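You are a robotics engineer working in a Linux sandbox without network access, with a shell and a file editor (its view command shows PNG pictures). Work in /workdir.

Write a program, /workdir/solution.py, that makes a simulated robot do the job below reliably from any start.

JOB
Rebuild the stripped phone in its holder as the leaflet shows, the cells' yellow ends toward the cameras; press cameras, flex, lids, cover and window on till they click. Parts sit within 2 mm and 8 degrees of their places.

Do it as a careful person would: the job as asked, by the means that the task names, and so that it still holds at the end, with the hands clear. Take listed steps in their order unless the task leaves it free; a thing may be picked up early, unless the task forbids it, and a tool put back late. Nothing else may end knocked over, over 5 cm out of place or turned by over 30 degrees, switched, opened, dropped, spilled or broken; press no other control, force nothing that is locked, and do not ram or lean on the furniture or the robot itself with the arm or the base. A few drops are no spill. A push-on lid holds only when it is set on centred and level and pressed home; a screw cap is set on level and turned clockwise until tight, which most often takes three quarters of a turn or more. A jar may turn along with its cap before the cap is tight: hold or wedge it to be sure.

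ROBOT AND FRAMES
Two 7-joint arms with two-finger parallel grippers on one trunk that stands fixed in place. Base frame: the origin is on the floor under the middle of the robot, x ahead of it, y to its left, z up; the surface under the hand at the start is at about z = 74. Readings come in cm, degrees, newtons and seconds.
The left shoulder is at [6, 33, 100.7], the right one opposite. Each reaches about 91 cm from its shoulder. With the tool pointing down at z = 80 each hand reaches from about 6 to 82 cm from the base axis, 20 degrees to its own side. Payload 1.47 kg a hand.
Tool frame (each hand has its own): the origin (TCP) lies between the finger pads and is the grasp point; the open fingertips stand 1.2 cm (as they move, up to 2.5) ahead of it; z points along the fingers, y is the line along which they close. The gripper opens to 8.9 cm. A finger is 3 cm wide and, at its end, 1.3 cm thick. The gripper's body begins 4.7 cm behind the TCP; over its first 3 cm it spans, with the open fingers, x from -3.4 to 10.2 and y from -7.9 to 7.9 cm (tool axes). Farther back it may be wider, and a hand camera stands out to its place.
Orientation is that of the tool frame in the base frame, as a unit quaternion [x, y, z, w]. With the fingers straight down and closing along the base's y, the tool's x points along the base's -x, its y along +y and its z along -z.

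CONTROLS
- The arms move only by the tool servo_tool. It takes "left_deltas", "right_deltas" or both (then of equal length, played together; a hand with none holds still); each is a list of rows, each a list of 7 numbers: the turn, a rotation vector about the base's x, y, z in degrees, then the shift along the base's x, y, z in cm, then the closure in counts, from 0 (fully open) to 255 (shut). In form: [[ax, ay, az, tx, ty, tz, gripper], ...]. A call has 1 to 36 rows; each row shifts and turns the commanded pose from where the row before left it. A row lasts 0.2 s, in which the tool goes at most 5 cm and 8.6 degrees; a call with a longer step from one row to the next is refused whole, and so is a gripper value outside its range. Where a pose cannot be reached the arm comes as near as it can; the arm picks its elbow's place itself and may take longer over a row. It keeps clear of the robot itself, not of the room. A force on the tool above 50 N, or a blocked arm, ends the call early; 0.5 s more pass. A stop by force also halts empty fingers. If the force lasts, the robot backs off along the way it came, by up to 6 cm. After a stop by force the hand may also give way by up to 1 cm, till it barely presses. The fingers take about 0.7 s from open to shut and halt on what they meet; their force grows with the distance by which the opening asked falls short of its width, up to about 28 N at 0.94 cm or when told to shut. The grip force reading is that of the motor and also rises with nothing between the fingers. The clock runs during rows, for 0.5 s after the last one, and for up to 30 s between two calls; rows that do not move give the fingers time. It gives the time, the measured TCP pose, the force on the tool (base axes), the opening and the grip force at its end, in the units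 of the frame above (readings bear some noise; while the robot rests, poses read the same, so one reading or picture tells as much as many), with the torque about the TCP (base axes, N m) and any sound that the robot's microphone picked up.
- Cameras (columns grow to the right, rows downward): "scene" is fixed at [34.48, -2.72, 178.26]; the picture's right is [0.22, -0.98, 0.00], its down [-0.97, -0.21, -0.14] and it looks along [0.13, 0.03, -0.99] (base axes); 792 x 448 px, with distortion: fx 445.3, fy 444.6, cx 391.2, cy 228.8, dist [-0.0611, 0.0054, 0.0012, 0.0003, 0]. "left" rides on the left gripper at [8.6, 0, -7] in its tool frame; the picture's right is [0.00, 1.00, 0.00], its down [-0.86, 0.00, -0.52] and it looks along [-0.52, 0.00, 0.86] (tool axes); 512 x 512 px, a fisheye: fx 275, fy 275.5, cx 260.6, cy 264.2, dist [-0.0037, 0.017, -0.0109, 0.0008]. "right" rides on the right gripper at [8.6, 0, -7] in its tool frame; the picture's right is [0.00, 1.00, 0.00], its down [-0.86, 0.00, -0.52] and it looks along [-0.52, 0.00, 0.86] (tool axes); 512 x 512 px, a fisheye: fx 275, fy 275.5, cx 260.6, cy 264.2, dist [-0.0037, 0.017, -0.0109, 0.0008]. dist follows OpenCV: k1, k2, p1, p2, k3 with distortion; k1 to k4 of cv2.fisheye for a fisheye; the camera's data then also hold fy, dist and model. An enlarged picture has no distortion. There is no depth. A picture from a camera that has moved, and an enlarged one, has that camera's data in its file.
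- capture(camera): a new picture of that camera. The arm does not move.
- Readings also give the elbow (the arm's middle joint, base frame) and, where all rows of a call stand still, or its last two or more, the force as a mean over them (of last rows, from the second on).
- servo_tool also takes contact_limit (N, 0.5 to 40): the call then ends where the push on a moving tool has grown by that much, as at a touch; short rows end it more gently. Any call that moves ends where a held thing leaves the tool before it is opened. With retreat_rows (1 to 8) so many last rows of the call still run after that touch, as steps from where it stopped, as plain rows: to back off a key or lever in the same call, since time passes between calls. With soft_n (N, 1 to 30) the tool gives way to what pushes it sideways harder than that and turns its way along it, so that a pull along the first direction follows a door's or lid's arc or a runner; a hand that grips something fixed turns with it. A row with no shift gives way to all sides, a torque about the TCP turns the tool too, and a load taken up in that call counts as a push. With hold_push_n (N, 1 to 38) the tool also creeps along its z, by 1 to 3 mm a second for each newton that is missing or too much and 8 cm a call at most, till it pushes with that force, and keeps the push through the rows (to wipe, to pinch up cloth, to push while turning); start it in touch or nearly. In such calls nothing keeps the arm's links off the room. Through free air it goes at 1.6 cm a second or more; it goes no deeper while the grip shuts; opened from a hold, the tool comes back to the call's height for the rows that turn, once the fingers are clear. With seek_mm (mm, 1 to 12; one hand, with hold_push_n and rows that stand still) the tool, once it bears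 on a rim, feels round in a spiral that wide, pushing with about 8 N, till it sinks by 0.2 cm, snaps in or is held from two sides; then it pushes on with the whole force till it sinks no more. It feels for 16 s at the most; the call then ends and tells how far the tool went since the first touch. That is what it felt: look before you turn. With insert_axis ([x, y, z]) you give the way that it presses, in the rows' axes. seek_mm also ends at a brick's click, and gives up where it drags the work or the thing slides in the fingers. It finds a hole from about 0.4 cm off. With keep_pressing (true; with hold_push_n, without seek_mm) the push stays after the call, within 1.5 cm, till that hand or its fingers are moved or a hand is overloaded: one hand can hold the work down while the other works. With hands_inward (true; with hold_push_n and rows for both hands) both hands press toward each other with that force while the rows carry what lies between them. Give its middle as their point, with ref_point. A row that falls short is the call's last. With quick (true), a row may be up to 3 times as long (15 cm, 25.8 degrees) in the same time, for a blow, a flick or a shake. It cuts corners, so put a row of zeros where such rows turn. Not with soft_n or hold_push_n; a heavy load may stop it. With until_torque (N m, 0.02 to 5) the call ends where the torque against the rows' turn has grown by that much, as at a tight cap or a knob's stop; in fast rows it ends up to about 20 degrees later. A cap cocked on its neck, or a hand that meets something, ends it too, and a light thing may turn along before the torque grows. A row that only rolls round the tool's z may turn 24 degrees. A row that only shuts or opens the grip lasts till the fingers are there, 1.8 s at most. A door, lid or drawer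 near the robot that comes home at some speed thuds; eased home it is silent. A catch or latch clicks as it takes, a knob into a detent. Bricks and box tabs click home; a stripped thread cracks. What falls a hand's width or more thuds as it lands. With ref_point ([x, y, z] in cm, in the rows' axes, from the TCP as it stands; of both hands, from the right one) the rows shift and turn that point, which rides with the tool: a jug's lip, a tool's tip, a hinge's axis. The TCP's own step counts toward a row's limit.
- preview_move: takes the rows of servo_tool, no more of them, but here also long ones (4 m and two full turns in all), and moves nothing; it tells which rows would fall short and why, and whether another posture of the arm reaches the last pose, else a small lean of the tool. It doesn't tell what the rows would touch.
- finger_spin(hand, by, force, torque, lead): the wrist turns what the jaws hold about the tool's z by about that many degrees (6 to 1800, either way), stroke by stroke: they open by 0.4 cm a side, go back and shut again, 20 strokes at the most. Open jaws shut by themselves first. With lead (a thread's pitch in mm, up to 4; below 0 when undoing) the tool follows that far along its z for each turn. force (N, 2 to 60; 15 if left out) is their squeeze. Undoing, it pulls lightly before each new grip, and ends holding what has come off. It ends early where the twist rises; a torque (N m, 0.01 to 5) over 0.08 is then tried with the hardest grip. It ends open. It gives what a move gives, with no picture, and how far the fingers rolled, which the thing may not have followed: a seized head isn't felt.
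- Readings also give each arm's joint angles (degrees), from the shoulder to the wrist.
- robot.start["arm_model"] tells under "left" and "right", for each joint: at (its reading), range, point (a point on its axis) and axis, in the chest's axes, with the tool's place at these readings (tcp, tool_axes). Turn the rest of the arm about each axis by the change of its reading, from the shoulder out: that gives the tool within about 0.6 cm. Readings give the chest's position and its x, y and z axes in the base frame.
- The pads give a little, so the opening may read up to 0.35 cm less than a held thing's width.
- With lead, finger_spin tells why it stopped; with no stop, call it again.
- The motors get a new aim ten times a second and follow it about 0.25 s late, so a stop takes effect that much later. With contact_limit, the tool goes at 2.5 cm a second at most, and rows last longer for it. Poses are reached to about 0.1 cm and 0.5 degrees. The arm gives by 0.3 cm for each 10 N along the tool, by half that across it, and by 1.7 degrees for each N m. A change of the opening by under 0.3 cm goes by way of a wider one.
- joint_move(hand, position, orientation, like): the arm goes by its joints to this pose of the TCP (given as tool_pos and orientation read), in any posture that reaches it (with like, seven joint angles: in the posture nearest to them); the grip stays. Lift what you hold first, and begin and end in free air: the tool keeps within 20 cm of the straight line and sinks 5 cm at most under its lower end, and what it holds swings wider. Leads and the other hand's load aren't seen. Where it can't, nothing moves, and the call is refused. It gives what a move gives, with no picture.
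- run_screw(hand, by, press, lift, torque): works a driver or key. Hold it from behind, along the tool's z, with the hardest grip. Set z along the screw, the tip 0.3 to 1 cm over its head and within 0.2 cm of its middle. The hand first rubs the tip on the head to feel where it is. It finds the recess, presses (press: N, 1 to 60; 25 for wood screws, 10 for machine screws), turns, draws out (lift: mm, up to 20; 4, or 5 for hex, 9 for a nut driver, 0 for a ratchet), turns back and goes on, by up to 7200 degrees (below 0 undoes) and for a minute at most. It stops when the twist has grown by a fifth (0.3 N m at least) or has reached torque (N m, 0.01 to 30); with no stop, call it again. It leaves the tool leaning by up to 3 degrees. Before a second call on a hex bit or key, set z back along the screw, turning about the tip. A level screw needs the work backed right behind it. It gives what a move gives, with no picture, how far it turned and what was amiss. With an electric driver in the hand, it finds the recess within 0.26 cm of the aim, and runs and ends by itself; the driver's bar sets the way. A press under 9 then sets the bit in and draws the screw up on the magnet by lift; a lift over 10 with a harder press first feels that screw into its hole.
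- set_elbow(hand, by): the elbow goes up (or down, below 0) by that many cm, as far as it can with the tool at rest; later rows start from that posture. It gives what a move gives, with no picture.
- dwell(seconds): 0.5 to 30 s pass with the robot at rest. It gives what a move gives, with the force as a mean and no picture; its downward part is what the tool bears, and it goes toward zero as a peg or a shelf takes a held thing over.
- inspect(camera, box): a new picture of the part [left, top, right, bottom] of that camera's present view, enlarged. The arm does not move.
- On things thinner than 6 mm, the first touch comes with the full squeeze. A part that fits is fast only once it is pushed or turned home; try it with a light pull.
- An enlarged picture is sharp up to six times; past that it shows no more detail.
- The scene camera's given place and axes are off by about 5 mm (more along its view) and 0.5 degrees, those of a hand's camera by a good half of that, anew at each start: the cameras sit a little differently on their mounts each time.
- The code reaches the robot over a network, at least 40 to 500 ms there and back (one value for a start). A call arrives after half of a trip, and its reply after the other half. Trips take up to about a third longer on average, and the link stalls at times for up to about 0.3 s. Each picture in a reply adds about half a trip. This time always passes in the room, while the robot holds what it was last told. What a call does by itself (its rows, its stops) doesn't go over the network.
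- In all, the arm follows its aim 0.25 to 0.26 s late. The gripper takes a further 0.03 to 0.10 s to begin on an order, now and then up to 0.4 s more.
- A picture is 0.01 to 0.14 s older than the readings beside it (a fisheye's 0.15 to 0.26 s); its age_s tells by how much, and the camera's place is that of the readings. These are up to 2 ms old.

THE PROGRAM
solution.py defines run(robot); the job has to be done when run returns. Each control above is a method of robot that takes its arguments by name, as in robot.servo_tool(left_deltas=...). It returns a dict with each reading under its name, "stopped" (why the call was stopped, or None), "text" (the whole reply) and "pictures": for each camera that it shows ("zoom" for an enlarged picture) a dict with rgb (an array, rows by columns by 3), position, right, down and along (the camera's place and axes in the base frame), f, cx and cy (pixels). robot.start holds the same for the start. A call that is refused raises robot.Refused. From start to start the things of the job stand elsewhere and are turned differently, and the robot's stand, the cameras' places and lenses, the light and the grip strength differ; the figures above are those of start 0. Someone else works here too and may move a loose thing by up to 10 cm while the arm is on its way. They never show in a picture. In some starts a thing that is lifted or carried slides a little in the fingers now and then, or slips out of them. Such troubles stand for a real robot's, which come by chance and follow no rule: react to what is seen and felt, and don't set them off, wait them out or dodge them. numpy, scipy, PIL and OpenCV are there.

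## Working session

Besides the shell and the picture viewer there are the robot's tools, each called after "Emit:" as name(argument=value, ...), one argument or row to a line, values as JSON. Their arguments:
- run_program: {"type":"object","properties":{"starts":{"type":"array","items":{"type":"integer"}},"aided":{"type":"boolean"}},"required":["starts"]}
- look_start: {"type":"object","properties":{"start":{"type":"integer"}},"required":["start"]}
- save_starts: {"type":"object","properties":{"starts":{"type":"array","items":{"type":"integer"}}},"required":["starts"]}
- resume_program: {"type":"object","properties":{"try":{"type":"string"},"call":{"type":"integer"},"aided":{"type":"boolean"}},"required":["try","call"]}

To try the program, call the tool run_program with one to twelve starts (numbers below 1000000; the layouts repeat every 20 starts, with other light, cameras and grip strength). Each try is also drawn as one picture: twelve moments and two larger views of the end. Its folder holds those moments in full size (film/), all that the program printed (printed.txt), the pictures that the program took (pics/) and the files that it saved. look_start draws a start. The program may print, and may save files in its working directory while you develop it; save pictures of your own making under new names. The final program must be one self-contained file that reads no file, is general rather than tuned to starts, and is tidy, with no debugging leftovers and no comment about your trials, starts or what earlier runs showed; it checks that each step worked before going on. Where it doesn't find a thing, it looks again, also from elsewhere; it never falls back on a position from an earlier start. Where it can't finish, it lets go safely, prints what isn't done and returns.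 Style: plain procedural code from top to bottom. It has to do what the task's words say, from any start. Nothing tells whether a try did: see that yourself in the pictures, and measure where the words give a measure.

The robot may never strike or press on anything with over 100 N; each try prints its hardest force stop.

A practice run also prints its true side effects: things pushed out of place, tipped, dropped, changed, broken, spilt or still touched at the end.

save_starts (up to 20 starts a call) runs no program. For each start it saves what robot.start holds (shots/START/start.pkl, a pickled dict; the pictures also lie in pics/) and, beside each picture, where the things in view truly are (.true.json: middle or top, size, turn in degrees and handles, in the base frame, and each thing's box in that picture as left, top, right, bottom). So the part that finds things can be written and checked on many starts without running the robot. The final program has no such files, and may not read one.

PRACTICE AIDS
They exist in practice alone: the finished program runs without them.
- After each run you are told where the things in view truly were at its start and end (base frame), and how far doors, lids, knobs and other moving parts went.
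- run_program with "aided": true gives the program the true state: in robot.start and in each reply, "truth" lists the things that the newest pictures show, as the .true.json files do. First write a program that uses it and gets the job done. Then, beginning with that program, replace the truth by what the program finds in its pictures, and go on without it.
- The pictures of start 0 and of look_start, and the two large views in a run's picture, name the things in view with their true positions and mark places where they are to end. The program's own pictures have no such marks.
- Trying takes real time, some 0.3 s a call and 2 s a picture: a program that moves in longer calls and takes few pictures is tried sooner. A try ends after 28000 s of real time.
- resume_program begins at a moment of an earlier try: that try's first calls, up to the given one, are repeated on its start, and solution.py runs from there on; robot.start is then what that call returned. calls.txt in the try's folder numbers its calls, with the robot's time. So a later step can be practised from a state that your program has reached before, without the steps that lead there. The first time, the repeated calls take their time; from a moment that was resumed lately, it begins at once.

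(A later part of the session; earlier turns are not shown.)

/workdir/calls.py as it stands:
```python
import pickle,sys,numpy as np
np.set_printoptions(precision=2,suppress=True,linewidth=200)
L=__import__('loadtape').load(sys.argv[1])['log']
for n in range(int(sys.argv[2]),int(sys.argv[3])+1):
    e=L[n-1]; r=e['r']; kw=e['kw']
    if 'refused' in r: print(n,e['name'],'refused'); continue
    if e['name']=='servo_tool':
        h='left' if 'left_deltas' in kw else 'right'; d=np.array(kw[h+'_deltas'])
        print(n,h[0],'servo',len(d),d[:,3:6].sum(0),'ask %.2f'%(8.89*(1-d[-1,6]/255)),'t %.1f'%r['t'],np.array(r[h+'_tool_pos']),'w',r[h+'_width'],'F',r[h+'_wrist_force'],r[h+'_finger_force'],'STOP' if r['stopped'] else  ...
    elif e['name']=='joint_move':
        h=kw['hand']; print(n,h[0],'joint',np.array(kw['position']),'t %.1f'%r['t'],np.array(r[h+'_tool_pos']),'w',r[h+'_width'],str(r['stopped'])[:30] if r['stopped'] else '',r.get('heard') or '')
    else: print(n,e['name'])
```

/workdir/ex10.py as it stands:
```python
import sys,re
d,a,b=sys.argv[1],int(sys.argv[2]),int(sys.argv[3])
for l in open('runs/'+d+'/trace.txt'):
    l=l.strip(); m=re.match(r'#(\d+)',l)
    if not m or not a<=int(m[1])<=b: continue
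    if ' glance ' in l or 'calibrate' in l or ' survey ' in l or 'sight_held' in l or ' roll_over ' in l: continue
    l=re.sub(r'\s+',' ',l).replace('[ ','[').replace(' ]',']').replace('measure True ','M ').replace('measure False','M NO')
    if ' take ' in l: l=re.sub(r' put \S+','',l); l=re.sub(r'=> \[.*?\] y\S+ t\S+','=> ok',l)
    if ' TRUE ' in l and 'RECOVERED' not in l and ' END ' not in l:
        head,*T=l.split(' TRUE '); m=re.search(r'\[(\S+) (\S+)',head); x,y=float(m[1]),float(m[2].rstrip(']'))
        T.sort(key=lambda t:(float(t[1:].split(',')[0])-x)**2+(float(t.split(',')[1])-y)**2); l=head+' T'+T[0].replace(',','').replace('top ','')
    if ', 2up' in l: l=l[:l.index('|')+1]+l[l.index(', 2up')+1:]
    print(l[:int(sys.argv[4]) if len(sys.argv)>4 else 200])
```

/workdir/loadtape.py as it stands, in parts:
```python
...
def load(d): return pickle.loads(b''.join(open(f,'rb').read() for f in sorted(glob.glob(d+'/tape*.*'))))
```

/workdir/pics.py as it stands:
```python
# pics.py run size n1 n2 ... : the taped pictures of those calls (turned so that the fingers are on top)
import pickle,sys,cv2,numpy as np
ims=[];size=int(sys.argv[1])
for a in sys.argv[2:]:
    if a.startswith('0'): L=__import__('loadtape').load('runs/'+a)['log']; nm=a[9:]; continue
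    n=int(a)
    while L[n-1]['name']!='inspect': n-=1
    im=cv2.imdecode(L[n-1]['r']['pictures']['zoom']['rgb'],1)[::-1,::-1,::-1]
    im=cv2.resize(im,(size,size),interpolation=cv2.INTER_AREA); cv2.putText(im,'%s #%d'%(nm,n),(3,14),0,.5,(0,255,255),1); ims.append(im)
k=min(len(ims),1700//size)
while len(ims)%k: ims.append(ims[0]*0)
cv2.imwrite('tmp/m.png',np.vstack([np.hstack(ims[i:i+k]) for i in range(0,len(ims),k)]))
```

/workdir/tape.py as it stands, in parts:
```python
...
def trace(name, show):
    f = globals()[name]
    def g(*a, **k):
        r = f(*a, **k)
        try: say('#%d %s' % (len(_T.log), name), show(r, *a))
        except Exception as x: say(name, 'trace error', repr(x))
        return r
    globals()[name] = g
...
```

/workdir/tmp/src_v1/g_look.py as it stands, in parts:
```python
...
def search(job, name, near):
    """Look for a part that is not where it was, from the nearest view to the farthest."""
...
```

View /workdir/tmp/m.png

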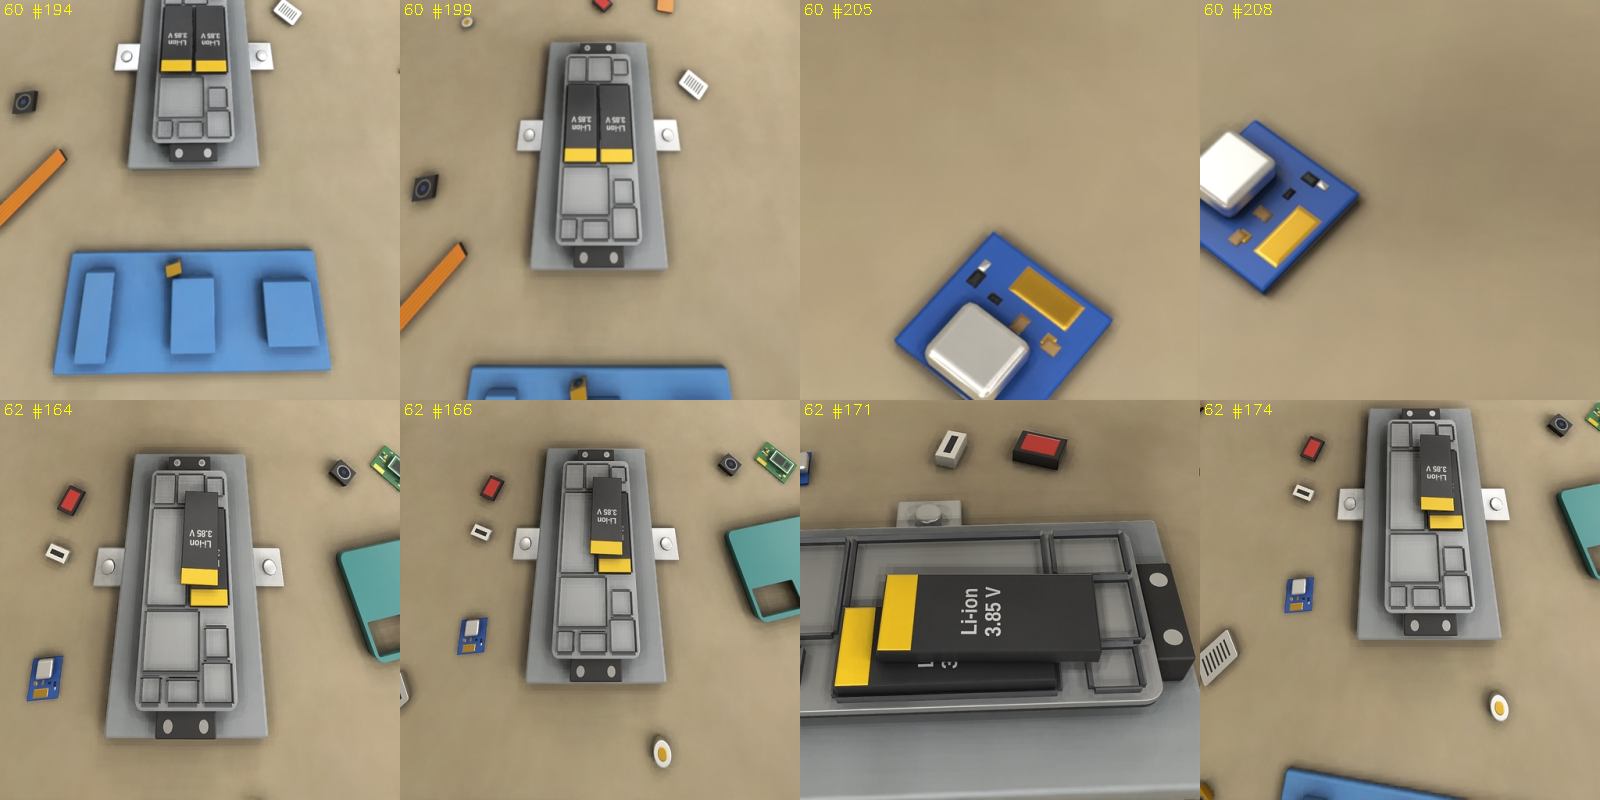

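```bash
cd /workdir && python3 ex10.py 045_start61 271 480 220; grep -n "limit" runs/045_start61/trace.txt | cut -c1-250
```

```text
#271 DROP earpiece [6.77 -0.37]
#274 look_for earpiece [45.21 -10.01 81.61]: earpiece 0.41 [42.6 -22.9] z-0.2; earpiece 0.39 [41. -22.8] z0.5; earpiece 0.30 [45.6 -10.4] z2.9
#276 changed_patches [(514, [7.1, -0.3], [1.2, 1.7])]
#281 M earpiece [45.71 -10.41 76.53] y169.0 t2.7 raised | 2up 0.84 z2.5 t3, 2down 0.85 z2.6 t3, 2end 0.71 z3.7 t40, 2side 0.59 z2.6 t3
#288 servo_tool stopped in row 3: the held thing left the tool; the commanded pose is now the measured one
#288 take earpiece right take 0 off -1.30 w 1.6 room 0.21/0.00 depth 0.32 gap 0.00 lean 0 slant 0 => None w 0.98
#293 changed_patches [(531, [7.2, -0.1], [1.1, 1.8])]
#298 M earpiece [45.63 -10.24 76.42] y170.1 t2.1 raised | 2up 0.83 z2.4 t2, 2down 0.83 z2.4 t2, 2end 0.71 z2.4 t22, 2side 0.59 z2.6 t10
#305 press [7.1 -0.24] 3 drag [2.5 -0.08 -0.] clicks 0
#305 slide_clear earpiece 0.49 [46.8 -10.3]
#308 changed_patches []
#318 M earpiece upside down [50.09 -12.97 74.01] y151.5 t0.0 flat | 2up 0.29 z0.1 t1, 2down 0.92 z0.1 t1, 2end 0.65 z-0.2 t13, 2side 0.86 z3.8 t35
#318 FORCED make_room earpiece upside down
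#322 M speaker lid [41.88 -22.77 74.01] y-1.0 t0.0 flat | up 0.97 z0.1 t0
#332 take speaker lid right take 180 off 0.00 w 1.7 room 0.40/0.00 depth 0.40 gap 0.00 lean 0 slant 0 => ok w 1.70 depth 0.39
#339 lay_down speaker lid [47.53 -23.98 81.61] y180.0 t0.0
#339 make_room earpiece upside down 1.92 [50.1 -13.]
#339 made room
#341 changed_patches []
#349 M earpiece upside down [50.02 -13.04 74.01] y151.3 t0.0 flat | 2up 0.25 z0.0 t1, 2down 0.87 z0.0 t1, 2end 0.66 z-0.3 t14, 2side 0.66 z0.3 t4
#357 take earpiece upside down right take 90 off 0.00 w 0.8 room 0.36/0.00 depth 0.36 gap 0.00 lean 0 slant 0 => None w 0.25
#364 changed_patches []
#370 M earpiece upside down [49.76 -12.77 74.01] y150.9 t0.0 flat | 2up 0.45 z0.1 t37, 2down 0.90 z-0.0 t0, 2end 0.68 z-0.2 t1, 2side 0.49 z1.5 t19
#378 take earpiece upside down right take 0 off 0.00 w 1.6 room 0.35/0.00 depth 0.35 gap 0.00 lean 0 slant 0 => None w 1.06
#383 changed_patches []
#390 M earpiece upside down [49.71 -12.54 74.01] y151.0 t0.0 flat | 2up 0.25 z0.2 t1, 2down 0.86 z0.2 t1, 2end 0.64 z0.2 t40, 2side 0.66 z3.6 t35
#399 press [11.18 -2.55] 3 drag [-2.43 -0.59 0.] clicks 0
#399 slide_clear earpiece upside down 0.49 [48.5 -12.8]
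#402 changed_patches []
#407 M earpiece upside down [48.19 -13.11 74.01] y151.0 t0.0 flat | 2up 0.27 z-0.0 t0, 2down 0.84 z0.0 t3, 2end 0.61 z-0.2 t1, 2side 0.45 z3.2 t39
#414 servo_tool stopped in row 5: the force on the tool passed its limit at 50 N (the readings are from after the stop); the commanded pose is now the measured one
#414 take earpiece upside down right take 0 off -0.97 w 1.6 room 0.36/0.00 depth 0.36 gap 0.00 lean 0 slant 0 => None w 1.18
#419 changed_patches []
#425 M earpiece upside down [48.12 -13.18 74.01] y150.6 t0.0 flat | 2up 0.30 z0.1 t0, 2down 0.87 z0.2 t0, 2end 0.64 z-0.2 t14, 2side 0.54 z1.9 t28
#432 take earpiece upside down right take 0 off -1.30 w 1.6 room 0.36/0.00 depth 0.36 gap 0.00 lean 0 slant 0 => None w 1.15
#437 changed_patches []
#442 M earpiece upside down [48.17 -13.01 74.01] y152.7 t0.0 flat | 2up 0.29 z0.1 t1, 2down 0.88 z0.2 t1, 2end 0.66 z0.2 t29, 2side 0.53 z-0.3 t36
#449 press [9.64 -3.02] 3 drag [2.49 0.26 0.] clicks 0
#449 slide_clear earpiece upside down 0.49 [49.4 -12.9]
#453 changed_patches []
#459 M earpiece upside down [50.55 -12.88 74.01] y153.0 t0.0 flat | 2up 0.41 z-0.1 t22, 2down 0.86 z-0.2 t2, 2end 0.63 z-0.2 t37, 2side 0.56 z0.4 t8
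#466 press [12.03 -2.9] 3 drag [-2.46 -0.47 0.] clicks 0
#466 slide_clear earpiece upside down 0.49 [49.4 -13.1]
#469 changed_patches []
#475 M earpiece upside down [48.38 -13.25 74.01] y153.0 t0.0 flat | 2up 0.28 z0.1 t1, 2down 0.85 z0.1 t0, 2end 0.64 z-0.2 t8, 2side 0.86 z4.0 t31
41:   #231 servo_tool stopped in row 13: the force on the tool passed its limit at 50 N (the readings are from after the stop); the commanded pose is now the measured one
88:   #414 servo_tool stopped in row 5: the force on the tool passed its limit at 50 N (the readings are from after the stop); the commanded pose is now the measured one
```

```bash
cd /workdir && python3 calls.py runs/045_start61 349 358 | cut -c1-150; python3 calls.py runs/045_start61 407 415 | cut -c1-150; python3 calls.py runs/045_start61 224 234 | cut -c1-150; python3 ex10.py 045_start61 215 240 200; grep " survey " runs/045_start61/trace.txt | cut -c1-700; python3 pics.py 400 045_start61 341 349 355 412
```

```text
349 inspect
350 r joint [ 48.53 -12.97  81.61] t 749.3 [ 48.56 -12.86  81.59] w 8.83  
351 r joint [ 50.02 -13.04  81.61] t 752.1 [ 50.06 -12.99  81.55] w 8.83  
352 r servo 1 [0. 0. 0.] ask 1.30 t 753.8 [ 50.05 -13.    81.55] w 1.24 F [-0.4, -0.2, 0.2] 0.0  
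353 r servo 10 [ 0.    0.   -4.15] ask 1.30 t 756.6 [ 49.96 -13.01  77.41] w 1.24 F [-0.3, 1.0, -0.2] 0.1  
354 inspect
355 r servo 1 [-0.   -0.08  0.  ] ask 1.30 t 758.1 [ 49.96 -13.01  77.42] w 1.24 F [0.9, -0.4, 0.2] 0.0  
356 r servo 13 [ 0.    0.   -1.16] ask 1.30 t 760.3 [ 50.1  -13.08  76.91] w 1.24 F [-0.5, -0.6, 0.5] 0.0 STOP 
357 r servo 8 [0. 0. 0.] ask 0.35 t 762.9 [ 50.12 -13.05  77.03] w 0.25 F [-0.2, 0.8, 0.4] 0.1  
358 r servo 3 [0. 0. 0.] ask 0.65 t 764.4 [ 50.13 -13.04  77.06] w 0.72 F [0.8, -0.5, 0.6] 0.1  
407 inspect
408 r joint [ 49.04 -13.59  81.61] t 878.0 [ 49.03 -13.59  81.56] w 8.86  
409 r servo 1 [0. 0. 0.] ask 2.10 t 879.7 [ 49.02 -13.59  81.56] w 2.1 F [0.0, 0.1, 0.2] 0.0  
410 r servo 10 [ 0.    0.   -4.13] ask 2.10 t 882.5 [ 49.07 -13.6   77.65] w 2.1 F [0.1, 0.6, -0.1] 0.1  
411 inspect
412 r servo 1 [-0.08  0.04  0.  ] ask 2.10 t 884.1 [ 49.05 -13.6   77.61] w 2.1 F [0.3, -0.3, 0.8] 0.2  
413 r servo 14 [ 0.    0.   -1.28] ask 2.10 t 886.4 [ 48.88 -13.65  76.98] w 2.1 F [-0.4, 0.0, 0.5] 0.0 STOP 
414 r servo 8 [0. 0. 0.] ask 1.15 t 888.3 [ 49.11 -13.64  76.94] w 1.18 F [-1.0, -0.6, 4.1] 0.6 STOP 
415 r servo 3 [0. 0. 0.] ask 1.58 t 890.1 [ 49.12 -13.59  76.97] w 1.55 F [-0.1, 0.2, 3.7] 0.1  
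224 r joint [34.17 -4.6  81.61] t 458.2 [34.29 -4.59 81.55] w 8.88  
225 r joint [ 24.48 -14.37  81.61] t 459.8 [ 24.58 -14.36  81.67] w 8.88  
226 inspect
227 r servo 1 [0.1  0.12 0.  ] ask 1.40 t 462.5 [ 24.52 -14.29  81.66] w 1.34 F [0.3, -0.4, 0.2] 0.0  
228 r servo 10 [ 0.    0.   -4.12] ask 1.40 t 465.4 [ 24.54 -14.5   77.43] w 1.34 F [0.2, -0.6, 0.3] 0.0  
229 inspect
230 r servo 1 [-0.14  0.06  0.  ] ask 1.40 t 466.9 [ 24.57 -14.23  77.42] w 1.34 F [-0.3, -0.6, -0.4] 0.1  
231 r servo 14 [ 0.    0.   -1.23] ask 1.40 t 470.3 [ 24.31 -14.15  76.46] w 1.34 F [0.1, -0.1, 0.6] 0.1 STOP 
232 r servo 8 [0. 0. 0.] ask 0.45 t 473.3 [ 24.35 -14.13  76.43] w 0.95 F [0.3, -0.8, 3.7] 13.2  
233 r servo 5 [0.  0.  1.2] ask 0.45 t 475.2 [ 24.38 -14.19  77.51] w 0.95 F [0.0, -1.0, 0.9] 13.2  
234 inspect
#218 sight_seated right cell [-0.03 0.01 -0.02] y0.5 t1.1 0.86
#218 settle SETTLED right cell True
#226 M front camera [24.58 -14.24 74.01] y79.2 t0.0 flat | up 0.96 z0.2 t0
#231 servo_tool stopped in row 13: the force on the tool passed its limit at 50 N (the readings are from after the stop); the commanded pose is now the measured one
#234 take front camera right take 180 off 0.00 w 0.9 room 0.50/0.31 depth 0.45 gap 0.14 lean 0 slant 0 => ok w 0.95 depth 0.49
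#63 survey holder [38.53 -9.98 76.61] y0.0 t0.0 copper lid 0.85 [ 45.9 -18.1]; earpiece 0.81 [38.5 15. ]; cell 0.79 [49.7  8.7]; flex 0.77 [30.3 -0.5]; speaker lid 0.75 [ 41.9 -22.7]; usb board 0.75 [ 35.8 -34.2]; window 0.71 [ 49.6 -42.5]; main board 0.69 [60.8 -7.9]; loudspeaker 0.68 [ 53.4 -29.3]; zoom camera 0.65 [56.5  0.6]; cell 0.62 [45.6  0.6]; cover 0.61 [ 41.7 -43.6]; wide camera 0.60 [22.6  4.8]; motor 0.59 [43.8 12.9]; rest 0.59 [53.4 -9.9]; front camera 0.18 [ 24.5 -14.4]
```

View /workdir/tmp/m.png

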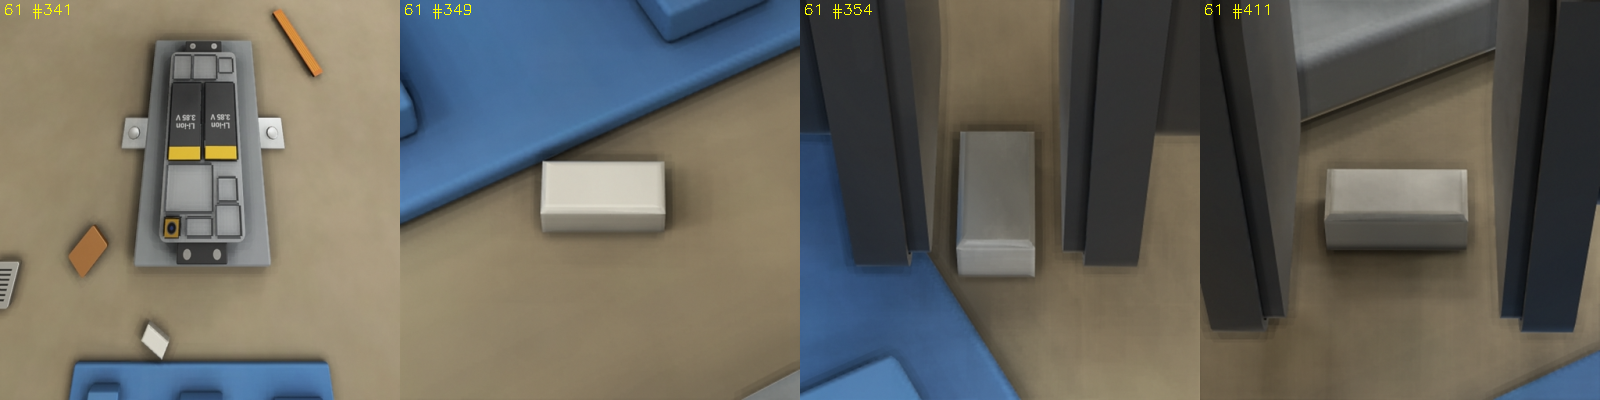

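```bash
cd /workdir && cat > t73.py <<'E'
import glob,re,loadtape,numpy as np,os,sys
# real slips in the runs whose tapes are kept: where the hand was
for d in sorted(glob.glob('runs/0[2-4]*')):
    if not os.path.exists(d+'/trace.txt'): continue
    T=open(d+'/trace.txt').read()
    m=re.search(r'survey holder \[\s*(\S+)\s+(\S+)',T)
    if not m: continue
    H=np.array([float(m[1]),float(m[2])])
    ev=re.findall(r'#(\d+) (servo_tool|joint_move).*left the tool',T)
    if not ev or not glob.glob(d+'/tape*'): 
        if ev: print(d[5:],'no tape',ev)
        continue
    L=loadtape.load(d)['log']
    for n,k in ev:
        e=L[int(n)-1]; h=e['kw'].get('hand') or ('left' if 'left_deltas' in e['kw'] else 'right')
        p=np.array(e['r'][h+'_tool_pos']); tk=[l for l in T.split('\n') if ' take ' in l and int(l.split()[0][1:])<=int(n)+6][-1].split()
        print(d[5:],n,k,(p[:2]-H).round(1),round(p[2]-74,1),tk[0],' '.join(tk[2:4]), 'lean',tk[tk.index('lean')+1],'off',tk[tk.index('off')+1])
E
python3 t73.py 2>&1 | tail -90
```

```text
031_start68 288 joint_move [ 3.1 -3.8] 7.6 #286 main board lean 0 off 0.25
031_start68 439 joint_move [3.6 3.7] 7.5 #437 wide camera lean 0 off 0.00
031_start68 662 joint_move [-3.8 10.7] 7.3 #660 speaker lid lean 0 off 0.00
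032_start63 75 servo_tool [-0.9  1.3] 6.5 #72 cell right lean 0 off 0.00
032_start63 199 joint_move [ 1.1 12. ] 7.7 #198 cell right lean 0 off 0.00
032_start65 119 joint_move [ 6.9 25.5] 7.5 #117 cell left lean 0 off 0.00
032_start65 417 joint_move [ 3.4 -2.1] 7.5 #415 earpiece left lean 0 off 0.22
032_start65 542 servo_tool [  6.6 -19.6] 3.7 #543 main board lean 65 off 0.17
032_start65 968 joint_move [ 0.6 -1.7] 7.5 #965 cover right lean 0 off 0.00
032_start65 987 joint_move [  1.4 -11.8] 7.6 #985 cover right lean 0 off 4.56
032_start67 86 joint_move [-7.   7.7] 7.7 #83 window right lean 0 off -0.73
032_start67 139 joint_move [4.  7.8] 8.5 #137 cell right lean 0 off 0.00
032_start67 174 joint_move [1.2 0.7] 7.9 #172 cell right lean 0 off 0.00
032_start67 200 joint_move [-0.9 -0.7] 7.5 #198 cell right lean 0 off -0.50
032_start67 360 servo_tool [-3.2 -1.5] 6.3 #358 usb board lean 0 off 0.00
032_start72 136 servo_tool [-7.6 31.7] 7.6 #135 cell right lean 0 off 0.00
032_start72 521 servo_tool [5.6 0.1] 7.7 #518 earpiece left lean 0 off 0.22
032_start72 759 joint_move [3.7 1.7] 7.6 #757 zoom camera lean 0 off 0.00
033_start203 302 servo_tool [20.6 13.8] 4.0 #303 wide camera lean 0 off 0.00
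033_start206 178 joint_move [ 5.6 -0.5] 7.6 #176 front camera lean 0 off 0.00
033_start206 673 joint_move [4.3 1.7] 7.5 #671 window right lean 0 off 0.00
033_start207 174 joint_move [ 5.5 -2.1] 7.6 #172 front camera lean 0 off 0.00
033_start207 286 joint_move [-6.1 30.7] 7.6 #284 main board lean 0 off 0.25
033_start208 258 joint_move [5.  4.3] 7.9 #256 main board lean 0 off 0.25
034_start67 86 joint_move [-7.   7.7] 7.7 #83 window right lean 0 off -0.73
034_start67 139 joint_move [4.  7.8] 8.5 #137 cell right lean 0 off 0.00
034_start67 174 joint_move [1.2 0.7] 7.9 #172 cell right lean 0 off 0.00
034_start67 200 joint_move [-0.9 -0.7] 7.5 #198 cell right lean 0 off -0.50
034_start67 360 servo_tool [-3.2 -1.5] 6.3 #358 usb board lean 0 off 0.00
035_start63 112 servo_tool [0.8 6. ] 3.7 #112 flex upside lean 0 off 0.00
035_start63 470 joint_move [ 3.9 -7.6] 7.4 #468 flex upside lean 0 off 0.00
035_start65 174 servo_tool [0.7 7.6] 4.0 #174 cover left lean 0 off -1.82
035_start65 303 servo_tool [  7.1 -11.9] 4.0 #299 cover left lean 0 off -4.56
035_start72 154 joint_move [ 0.9 12.2] 7.7 #152 flex upside lean 0 off -0.88
035_start72 182 joint_move [-2.  17.3] 7.5 #180 flex upside lean 0 off 0.00
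035_start72 237 servo_tool [ 1.  12.1] 4.4 #233 flex upside lean 0 off 0.00
036_start210 270 servo_tool [-5.6  0.3] 5.8 #266 usb board lean 0 off 0.00
036_start210 639 joint_move [  3.6 -12. ] 7.6 #637 cover right lean 0 off 0.00
036_start216 140 joint_move [-1.1 -1.3] 7.5 #138 cell right lean 0 off 0.00
036_start216 237 joint_move [2.4 8.3] 7.7 #234 front camera lean 0 off 0.25
036_start216 762 joint_move [  5.7 -20.8] 7.6 #760 cover right lean 0 off 0.00
036_start218 185 joint_move [ 5.6 -1.8] 7.6 #183 front camera lean 0 off 0.00
036_start218 492 joint_move [-5.5 -1.9] 7.6 #490 loudspeaker right lean 0 off 0.38
036_start218 695 joint_move [  5.9 -16.5] 7.7 #693 cover right lean 0 off 0.00
036_start219 177 joint_move [-1.2  1.3] 7.6 #174 cell left lean 0 off 0.00
036_start219 368 joint_move [ 5.5 -0.1] 7.7 #366 earpiece left lean 0 off 0.22
036_start219 771 joint_move [ 0.3 -0.5] 7.6 #768 cover right lean 0 off 0.00
036_start219 962 joint_move [-10.4 -19.6] 7.6 #960 cover right lean 0 off 0.00
036_start221 237 joint_move [-5.6  0.3] 7.5 #235 usb board lean 0 off 0.00
036_start221 261 joint_move [-4.2  5.4] 7.6 #259 usb board lean 0 off 1.31
036_start221 432 joint_move [9.7 1.8] 7.6 #430 main board lean 0 off 0.25
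036_start221 620 servo_tool [-5.1 -1.7] 7.4 #617 loudspeaker right lean 0 off 0.00
036_start221 742 joint_move [-5.1 -2.1] 7.7 #740 speaker lid lean 0 off 0.43
037_start78 83 servo_tool [ 8.9 -4.8] 3.5 #83 window left lean 0 off 0.00
038_start64 243 servo_tool [ 3.5 -1.4] 7.6 #240 main board lean 0 off 0.25
038_start64 399 joint_move [ 3.1 -3.5] 7.7 #396 flex right lean 0 off 0.00
038_start64 421 servo_tool [  5.1 -14.1] 3.2 #417 flex right lean 0 off 0.00
038_start64 446 servo_tool [-1.1 -0. ] 7.7 #443 flex right lean 0 off 0.00
038_start64 586 joint_move [  7.5 -25. ] 7.7 #584 cover right lean 0 off 0.00
038_start64 1216 joint_move [ 9.5 16.4] 7.6 #1214 cover upside lean 65 off -4.63
038_start65 481 servo_tool [ 16.8 -11.2] 7.7 #480 copper lid lean 0 off 0.00
038_start65 511 joint_move [ 11. -20.] 7.6 #509 copper lid lean 0 off 0.00
038_start67 85 joint_move [-7.2  4.6] 7.5 #83 window right lean 0 off -0.73
038_start67 319 servo_tool [3.6 2. ] 7.5 #316 zoom camera lean 0 off 0.00
038_start77 352 joint_move [17.   3.1] 8.2 #350 loudspeaker right lean -4 off -0.69
039_start64 85 servo_tool [ -6.3 -27.3] 7.7 #84 cover right lean 0 off 0.00
039_start64 206 joint_move [ -6.  -27.5] 7.7 #204 cover right lean 0 off 0.00
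039_start64 267 joint_move [ -6.3 -27.7] 7.6 #265 cover right lean 0 off 0.00
041_start63 565 servo_tool [-6.2 18. ] 10.0 #564 cover left lean 65 off 2.57
041_start67 560 joint_move [ 12. -17.] 8.2 #557 cover right lean 0 off 0.00
041_start67 902 servo_tool [-8.3 17.9] 7.7 #901 cover upside lean 0 off 0.00
042_start226 650 joint_move [4.5 1.6] 7.6 #648 window right lean 0 off 0.00
042_start232 340 servo_tool [3.7 1.8] 7.5 #336 zoom camera lean 0 off 0.00
043_start238 85 servo_tool [  1.  -13.9] 5.8 #82 window left lean 0 off 0.33
043_start250 327 servo_tool [12.1 29.2] 7.6 #326 main board lean 0 off 0.25
044_start70 510 servo_tool [10.8  4.6] 4.2 #509 main board lean 0 off 0.55
044_start71 297 servo_tool [-2.8 -2.6] 6.6 #295 usb board lean 0 off 1.39
044_start72 363 joint_move [-6.8  9.2] 7.6 #359 earpiece upside lean 65 off -0.33
044_start72 626 joint_move [  3. -10.] 7.6 #624 loudspeaker right lean 0 off 0.60
044_start75 153 joint_move [ 0.5 12.9] 7.7 #151 cell right lean 0 off 0.00
044_start75 649 joint_move [ 3.6 -1.1] 7.5 #647 copper lid lean 0 off 0.00
044_start77 431 servo_tool [-4.3 -8. ] 3.1 #429 earpiece right lean 0 off -0.22
045_start61 120 joint_move [1.7 6.1] 7.6 #118 cell right lean 0 off -0.49
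045_start61 288 servo_tool [ 8.3 -0.7] 5.5 #288 earpiece right lean 0 off -1.30
045_start61 573 joint_move [-5.6  0.2] 7.5 #571 usb board lean 0 off 0.00
045_start61 942 servo_tool [ -5.  -21.2] 5.4 #936 loudspeaker upside lean 65 off -0.18
045_start63 677 joint_move [5.9 2.7] 7.7 #674 copper lid lean 0 off 0.00
045_start63 918 joint_move [0.6 8. ] 7.9 #916 cover left lean 0 off 0.00
045_start77 107 joint_move [-0.4  2.1] 7.5 #104 cell left lean 0 off 0.00
045_start77 136 joint_move [13.2 13.5] 7.6 #134 cell left lean 0 off 0.00
```

```bash
cd /workdir && sed -n '/^def hidden/,/^def [a-z]/p;/^def top_under/,/^def [a-z]/p;/^def solids_of/,/^def [a-z]/p' src/c_geometry.py; cat src/d_fit.py src/e_search.py
```

```text
def solids_of(blocks, pose, grow=0.0):
    """The blocks that have a height, as boxes: each a pose and half sizes."""
    return [(pose @ pose_at((x, y, (foot + top) / 2)),
             np.array([length - 0.6 * radius, width - 0.6 * radius, top - foot]) / 2 + grow)
            for x, y, length, width, radius, foot, top, _ in blocks if top > foot]


def passage(solid, points, rays):
def hidden(points, eye, solids):
    """Which of the points lie behind one of the boxes as seen from the eye."""
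    behind = np.zeros(len(points), bool)
    for solid in solids:
        enter, leave = passage(solid, points, eye - points)
        behind |= np.maximum(enter, 0) < leave
    return behind


def top_under(points, solids, table):
def top_under(points, solids, table):
    """The height of the highest box, or else of the table, at all the points together."""
    points = points * (1, 1, 0)
    middle = points.mean(0)
    spread, top = np.linalg.norm(points - middle, axis=1).max(), table
    for pose, half in solids:
        if np.linalg.norm(pose[:2, 3] - middle[:2]) < spread + np.linalg.norm(half):
            enter, leave = passage((pose, half), points, UP)
            top = leave[enter < leave].max(initial=top)
    return top


def grid(xs, ys):
# ---------------------------------------------------------------------------------------------
# Measuring a pose in a picture
# ---------------------------------------------------------------------------------------------
# A view is a dict: rgb (balanced on the table's colour), the camera's pose, f, the centre, the
# hand's pose, and boxes round its fingers.

FINE = np.array([0.15, 0.1, 0.06, 0.04, 0.03])      # how far to look for an edge, round by round


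def project(view, points):
    """The pixels of the points, and how many pixels a cm is there."""
    local = (np.asarray(points, float) - view["pose"][:3, 3]) @ view["pose"][:3, :3]
    scale = view["f"] / np.maximum(local[..., 2], 1e-3)
    return local[..., :2] * scale[..., None] + view["centre"], scale


def in_picture(view, pixels, margin=2):
    return ((pixels > margin) & (pixels < np.array(view["rgb"].shape[1::-1]) - 1 - margin)).all(-1)


def sample(image, pixels):
    pixels = pixels.astype(np.float32)
    return cv2.remap(image, pixels[..., 0], pixels[..., 1], cv2.INTER_LINEAR, borderMode=cv2.BORDER_REPLICATE)


def visible_edges(view, edges, pose, blocks, solids):
    """Those of a thing's edge samples that the view shows when the thing is at the pose."""
    placed = moved_edges(edges, pose)
    eye = view["pose"][:3, 3]
    sight = unit(eye - placed[:, 0])
    shown = ((placed[:, 3] * sight).sum(1) > 0.03) & ((placed[:, 4] * sight).sum(1) <= 0)
    shown &= in_picture(view, project(view, placed[:, 0])[0], 4)
    shown[shown] = ~hidden(placed[shown, 0], eye, solids_of(blocks, pose, -0.02) + view["fingers"] + list(solids))
    return edges[shown]


def find_edges(view, placed, reach):
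    """Look across each edge sample, up to reach cm, for the picture's edge. Gives the pixels
    found, the directions looked along and the strength of what was found."""
    pixels, scale = project(view, placed[:, 0])
    along = unit(project(view, placed[:, 0] + 0.01 * placed[:, 1])[0] - pixels)
    across = along[:, ::-1] * (1, -1)
    across *= np.sign(((project(view, placed[:, 0] + 0.01 * placed[:, 2])[0] - pixels) * across).sum(1))[:, None]
    span = max(reach * np.median(scale), 2.0)
    step = max(0.5, span / 14)
    offsets = np.arange(-int(span / step) - 2, int(span / step) + 3) * step
    line = pixels[:, None] + offsets[:, None] * across[:, None]
    side = along[:, None] * np.clip(0.02 * np.median(scale), 0.6, 2.0)
    profile = sum(sample(view["rgb"], line + k * side) for k in (-1, 0, 1)) / 3
    slope = ndimage.gaussian_filter1d(profile, max(0.8, 0.8 / step), axis=1, order=1, mode="nearest") / step
    known = np.abs(placed[:, 5]).sum(1) > 0
    strength = np.where(known[:, None], (slope * placed[:, None, 5]).sum(2), np.linalg.norm(slope, axis=2))
    peak = (strength[:, 1:-1] >= strength[:, :-2]) & (strength[:, 1:-1] > strength[:, 2:])
    merit = peak * np.sqrt(np.maximum(strength[:, 1:-1], 0)) * np.exp(-0.7 * (offsets[1:-1] / span) ** 2)
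    best, row = merit.argmax(1) + 1, np.arange(len(placed))
    a, b, c = strength[row, best - 1], strength[row, best], strength[row, best + 1]
    offset = offsets[best] + step * np.clip((a - c) / (2 * (a - 2 * b + c) - 1e-9), -0.5, 0.5)
    return pixels + offset[:, None] * across, across, np.where(merit.max(1) > 0, b * max(step, 1.0), 0)


def pull_of(view, shown, pose, edge, reach, faint):
    """What a view's edges ask of the pose, as normal equations, and how well each sample agrees."""
    found, across, strength = edge
    points = apply(pose, shown[:, 0])
    pixels, scale = project(view, points)
    miss = ((found - pixels) * across).sum(1) / scale
    back = -((pixels - view["centre"]) * across).sum(1) / view["f"]
    pull = np.c_[across, back] @ view["pose"][:3, :3].T
    slopes = np.c_[pull, np.radians(np.cross(points - pose[:3, 3], pull))]
    trust, spread = strength ** 2 / (strength ** 2 + faint ** 2), np.maximum(reach / 3, 0.4 / scale)
    weight = trust / (1 + (miss / spread) ** 2) * 20 / len(shown) / np.maximum(spread / 2, 0.01) ** 2
    agreement = trust * np.exp(-0.5 * (miss / np.maximum(0.025, 0.8 / scale)) ** 2)
    return slopes.T * weight @ slopes, slopes.T @ (weight * miss), agreement.mean()


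def fit(views, edges, blocks, pose, doubt, reaches, solids=(), prior=None, faint=3.0):
    """Move the pose till the edges lie on those of the views. doubt is how far it may be from the
    prior: three lengths and three angles, in the base's axes. An edge as weak as faint counts
    half. Gives the pose and the share of the visible edges that the views bear out."""
    prior, stiff, share = pose if prior is None else prior, 1 / np.square(doubt), 0.0
    for reach in reaches:
        shown = [(view, visible_edges(view, edges, pose, blocks, solids)) for view in views]
        shown = [(view, own, find_edges(view, moved_edges(own, pose), reach)) for view, own in shown if len(own) >= 8]
        if not shown:
            return pose, 0.0
        for _ in range(3):
            pulls = [pull_of(view, own, pose, edge, reach, faint) for view, own, edge in shown]
            matrices, vectors, shares = zip(*pulls)
            off = np.r_[prior[:3, 3] - pose[:3, 3], turn_of(prior @ inverse(pose))]
            change = np.linalg.solve(sum(matrices) + np.diag(stiff), sum(vectors) + stiff * off)
            pose, share = pose_at(pose[:3, 3] + change[:3], axes=turn(change[3:]) @ pose[:3, :3]), np.mean(shares)
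    return pose, share


def track(views, name, pose, doubt, reaches=FINE):
    """Fit a named shape from a near guess."""
    return fit(views, MODELS[name]["edges"], SHAPES[name], pose, doubt, reaches)


def best_of(fits):
    """The fit, a pose and its score, with the highest score; no pose if there is none."""
    return max(fits, key=lambda found: found[1], default=(None, 0.0))


def fit_among(views, edges, blocks, pose, doubt, solids, shifts):
    """Fit where other edges run close by: from each of the shifts, and keep the best."""
    starts = [shifted(pose, shift) for shift in shifts]
    fits = [fit(views, edges, blocks, start, doubt, FINE[1:4], solids, pose, faint=10.0) for start in starts]
    return fit(views, edges, blocks, best_of(fits)[0], doubt, FINE[2:], solids, pose)


# ---------------------------------------------------------------------------------------------
# Finding a thing in a picture
# ---------------------------------------------------------------------------------------------

DIRECTIONS = 8          # of edges, over half a turn
GLOSSY = ("glass", "lens", "gold")


def colour_table():
    """How well each of 32 x 32 x 32 colours goes with each named colour."""
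    def opponent(rgb):
        light = np.mean(rgb, axis=-1) + 40.0
        red, green, blue = np.moveaxis(np.asarray(rgb, float), -1, 0)
        redness, yellowness = (red - green) / light, ((red + green) / 2 - blue) / light
        return np.stack([np.log(light) / 0.16, redness / 0.085, yellowness / 0.11], -1)

    cube = opponent(np.moveaxis(np.mgrid[4:256:8, 4:256:8, 4:256:8], 0, -1).reshape(-1, 3))
    table = []
    for name, shades in COLOURS.items():
        line = opponent(np.concatenate([np.linspace(a, b, 12) for a, b in zip(shades, shades[1:])]))
        usual = np.linspace(1.25, 0.5 if name in GLOSSY else 1.0, len(line)).clip(0, 1)
        likeness = [weight / (1 + np.square(cube - shade).sum(1) / 3) ** 2 for weight, shade in zip(usual, line)]
        table.append(np.max(likeness, axis=0))
    return np.round(255 * np.array(table)).astype(np.uint8)


LIKENESS = colour_table()


def colour_index(rgb):
    level = np.clip(rgb, 0, 255).astype(np.int32) >> 3
    return (level[..., 0] << 10) + (level[..., 1] << 5) + level[..., 2]


def on_plane(view, pixels, z):
    """Where the rays through the pixels meet the level z."""
    flat = (np.asarray(pixels, float) - view["centre"]) / view["f"]
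    rays = np.concatenate([flat, np.ones_like(flat[..., :1])], -1) @ view["pose"][:3, :3].T
    eye = view["pose"][:3, 3]
    return eye + rays * (z - eye[2]) / np.minimum(rays[..., 2:], -0.2)


def plan_of(view, z, low, high):
    """A rectangle of the level z as seen from straight above: its edges and its colours."""
    middle = np.r_[(low + high) / 2, z]
    scale = project(view, middle)[1]
    pitch = 0.05 if scale > 10 else 0.1
    size = np.maximum(((high - low) / pitch).astype(int), 8)
    corners = np.array([(0, 0), (1, 0), (1, 1), (0, 1)]) * size
    pixels = project(view, np.c_[low + corners * pitch, np.full(4, z)])[0]
    warp = cv2.getPerspectiveTransform(pixels.astype(np.float32), corners[:, ::-1].astype(np.float32))
    shape = (int(size[1]), int(size[0]))
    soft = cv2.GaussianBlur(view["rgb"], (0, 0), max(0.35 * pitch * scale, 0.3))
    rgb = cv2.warpPerspective(soft, warp, shape, borderMode=cv2.BORDER_REPLICATE)
    seen = cv2.warpPerspective(np.ones(soft.shape[:2], np.uint8), warp, shape, flags=cv2.INTER_NEAREST)
    dx, dy = (cv2.Sobel(rgb, cv2.CV_32F, a, 1 - a, scale=1 / 8) for a in (0, 1))
    xx, yy, xy = (np.einsum("ijk,ijk->ij", a, b) for a, b in ((dx, dx), (dy, dy), (dx, dy)))
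    power = (xx + yy) * np.float32(max(1.0, 1 / (pitch * scale)) ** 2)
    heading = (cv2.phase(xx - yy, 2 * xy) * np.float32(256 / (2 * np.pi))).astype(np.uint8)
    return dict(view=view, corner=np.r_[low, z], middle=middle, pitch=pitch, seen=seen, heading=heading,
                strong=(255 * power / (power + 120)).astype(np.uint8) * seen, colour=colour_index(rgb), layers={})


def plan_round(view, middle, half):
    return plan_of(view, middle[2], middle[:2] - half, middle[:2] + half)


def busy_plans(view, z, low, high):
    """A plan for each patch within the bounds that shows more than bare table."""
    soft = cv2.GaussianBlur(view["rgb"], (0, 0), 1.0)
    rough = cv2.morphologyEx(soft, cv2.MORPH_GRADIENT, np.ones((3, 3), np.uint8)).max(2) > 16
    _, labels = cv2.connectedComponents(cv2.dilate(rough.astype(np.uint8), np.ones((7, 7), np.uint8)))
    for index, window in enumerate(ndimage.find_objects(labels)):
        pixels = np.argwhere(labels[window] == index + 1)[::5, ::-1] + (window[1].start, window[0].start)
        places = on_plane(view, pixels, z)[:, :2]
        places = places[((places > low) & (places < high)).all(1)]
        if len(places) > 20:
            yield plan_of(view, z, places.min(0) - 0.4, places.max(0) + 0.4)


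def layer_of(plan, factor, index):
    """One direction of edges, or one colour, on a coarser grid; each cell holds the best near it."""
    if (factor, index) not in plan["layers"]:
        if index < DIRECTIONS:
            suits = np.maximum(np.cos(2 * np.pi * (np.arange(256) / 256 - index / DIRECTIONS)), 0) ** 2
            aligned = cv2.LUT(plan["heading"], (255 * suits).astype(np.uint8))
            layer = cv2.multiply(plan["strong"], aligned, scale=1 / 255)
        else:
            layer = LIKENESS[index - DIRECTIONS].take(plan["colour"]) * plan["seen"]
        wide = 1 + (factor * 3 // 4 if index < DIRECTIONS else factor // 2) * 2
        layer = cv2.dilate(cv2.blur(layer, (1 + factor // 8 * 2,) * 2), np.ones((wide, wide), np.uint8))
        plan["layers"][factor, index] = cv2.blur(layer, (factor + 1, factor + 1))[::factor, ::factor].copy()
    return plan["layers"][factor, index]


def guesses(name, tilts, step):
    """Orientations to try for a thing."""
    period = period_of(name)
    yaws = np.linspace(0, period, int(np.ceil(period / step)), endpoint=False)
    leans = [(tilt * np.cos(a), tilt * np.sin(a), 0) for tilt in tilts
             for a in np.linspace(0, 2 * np.pi, 1 + int(2.2 * np.sqrt(tilt)), endpoint=False)]
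    return (turn(leans)[:, None] @ turn(yaws[:, None] * UP)).reshape(-1, 3, 3)


def templates(model, axes, sight, pitch, margin, shape):
    """For each orientation, the cells of the maps where the thing's edges and colours would show
    when its top's middle is at a given cell. Gives the cells' offsets and a sparse weighting."""
    edges, top = model["edges"], UP * model["height"]

    def flatten(points):
        points = np.einsum("tij,mj->tmi", axes, points)
        return (points - sight * points[..., 2:] / sight[2])[..., :2]

    tangents = flatten(edges[:, 1])
    direction = np.round((np.arctan2(tangents[..., 1], tangents[..., 0]) / np.pi + 0.5) * DIRECTIONS) % DIRECTIONS
    facing = np.einsum("tij,i->tj", axes, sight)
    shown = (facing @ edges[:, 3].T > 0.2) & (facing @ edges[:, 4].T <= 0)
    _, colours, counts = np.unique(model["colours"], return_inverse=True, return_counts=True)
    by_colour = 1 / counts[colours] / len(counts)
    cells = np.round(flatten(np.r_[edges[:, 0], model["spots"]] - top) / pitch).clip(-margin, margin)
    layer = np.c_[direction, np.tile(colours + DIRECTIONS, (len(axes), 1))]
    offsets = ((layer * shape[1] + cells[..., 0]) * shape[2] + cells[..., 1]).astype(int)
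    weights = np.c_[shown / (shown.sum(1, keepdims=True) + 1e-9), np.tile(by_colour, (len(axes), 1))]
    weights *= facing[:, 2:] > 0.3
    rows = 2 * np.arange(len(axes))[:, None] + (np.arange(offsets.shape[1]) >= len(edges))
    used, columns = np.unique(offsets, return_inverse=True)
    return used, sparse.csr_matrix((weights.ravel().astype(np.float32), (rows.ravel(), columns.ravel())))


def rough_poses(plan, name, tilts=(0,), count=3):
    """The best few matches of a thing's model in the plan, each with its merit."""
    model = MODELS[name]
    factor = 2 ** int(np.clip(np.log2(model["size"] / 9 / plan["pitch"]), 1, 4))
    pitch = plan["pitch"] * factor
    margin = int(model["radius"] * 1.6 / pitch) + 2
    near = np.ones((int(2 * model["radius"] / pitch) | 1,) * 2, np.uint8)
    colours = [layer_of(plan, factor, DIRECTIONS + c) for c in np.unique(model["colours"])]
    likely = np.all([cv2.dilate(layer, near) > 60 for layer in colours], axis=0)
    if not likely.any() or np.hypot(*likely.shape) * pitch < 1.5 * model["radius"]:
        return []
    maps = np.array([layer_of(plan, factor, k) for k in range(DIRECTIONS)] + colours)
    cells = np.argwhere(likely & (cv2.blur(maps[:DIRECTIONS].max(0), near.shape) > 25))
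    if not len(cells):
        return []
    maps = np.pad(maps, ((0, 0), (margin, margin), (margin, margin))) / np.float32(255)
    axes = guesses(name, tilts, min(12.0, np.degrees(1.4 * pitch / model["radius"])))
    sight = unit(plan["view"]["pose"][:3, 3] - plan["middle"])
    used, weighting = templates(model, axes, sight, pitch, margin, maps.shape)
    starts = (cells[:, 0] + margin) * maps.shape[2] + cells[:, 1] + margin
    merit, which = [], []
    for chunk in np.array_split(starts, 1 + len(starts) * len(used) // 300000):
        sums = weighting @ maps.ravel()[used[:, None] + chunk]
        both = sums[0::2] * sums[1::2]
        merit.append(both.max(0))
        which.append(both.argmax(0))
    merit, which = np.concatenate(merit), np.concatenate(which)
    found = []
    while len(found) < count and merit.max() > 0.2:
        best = merit.argmax()
        top = plan["corner"] + np.r_[cells[best] * pitch, 0]
        found.append((merit[best], pose_at(top - axes[which[best]][:, 2] * model["height"], axes=axes[which[best]])))
        merit[np.linalg.norm(cells - cells[best], axis=1) * pitch < 0.3 * model["size"]] = 0
    return found


def colour_match(view, model, pose, solids=()):
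    """How well the picture's colours go with the thing's, from 0 to 1."""
    points = apply(pose, model["spots"])
    pixels = project(view, points)[0]
    solids = solids_of(model["blocks"], pose, -0.02) + view["fingers"] + list(solids)
    shown = in_picture(view, pixels) & ~hidden(points, view["pose"][:3, 3], solids)
    like = LIKENESS[model["colours"], colour_index(sample(view["rgb"], pixels[None])[0])] / 255
    each = [like[shown & (model["colours"] == c)].mean() for c in np.unique(model["colours"][shown])]
    return np.prod(each) ** (1 / len(each)) if each else 0.0
```

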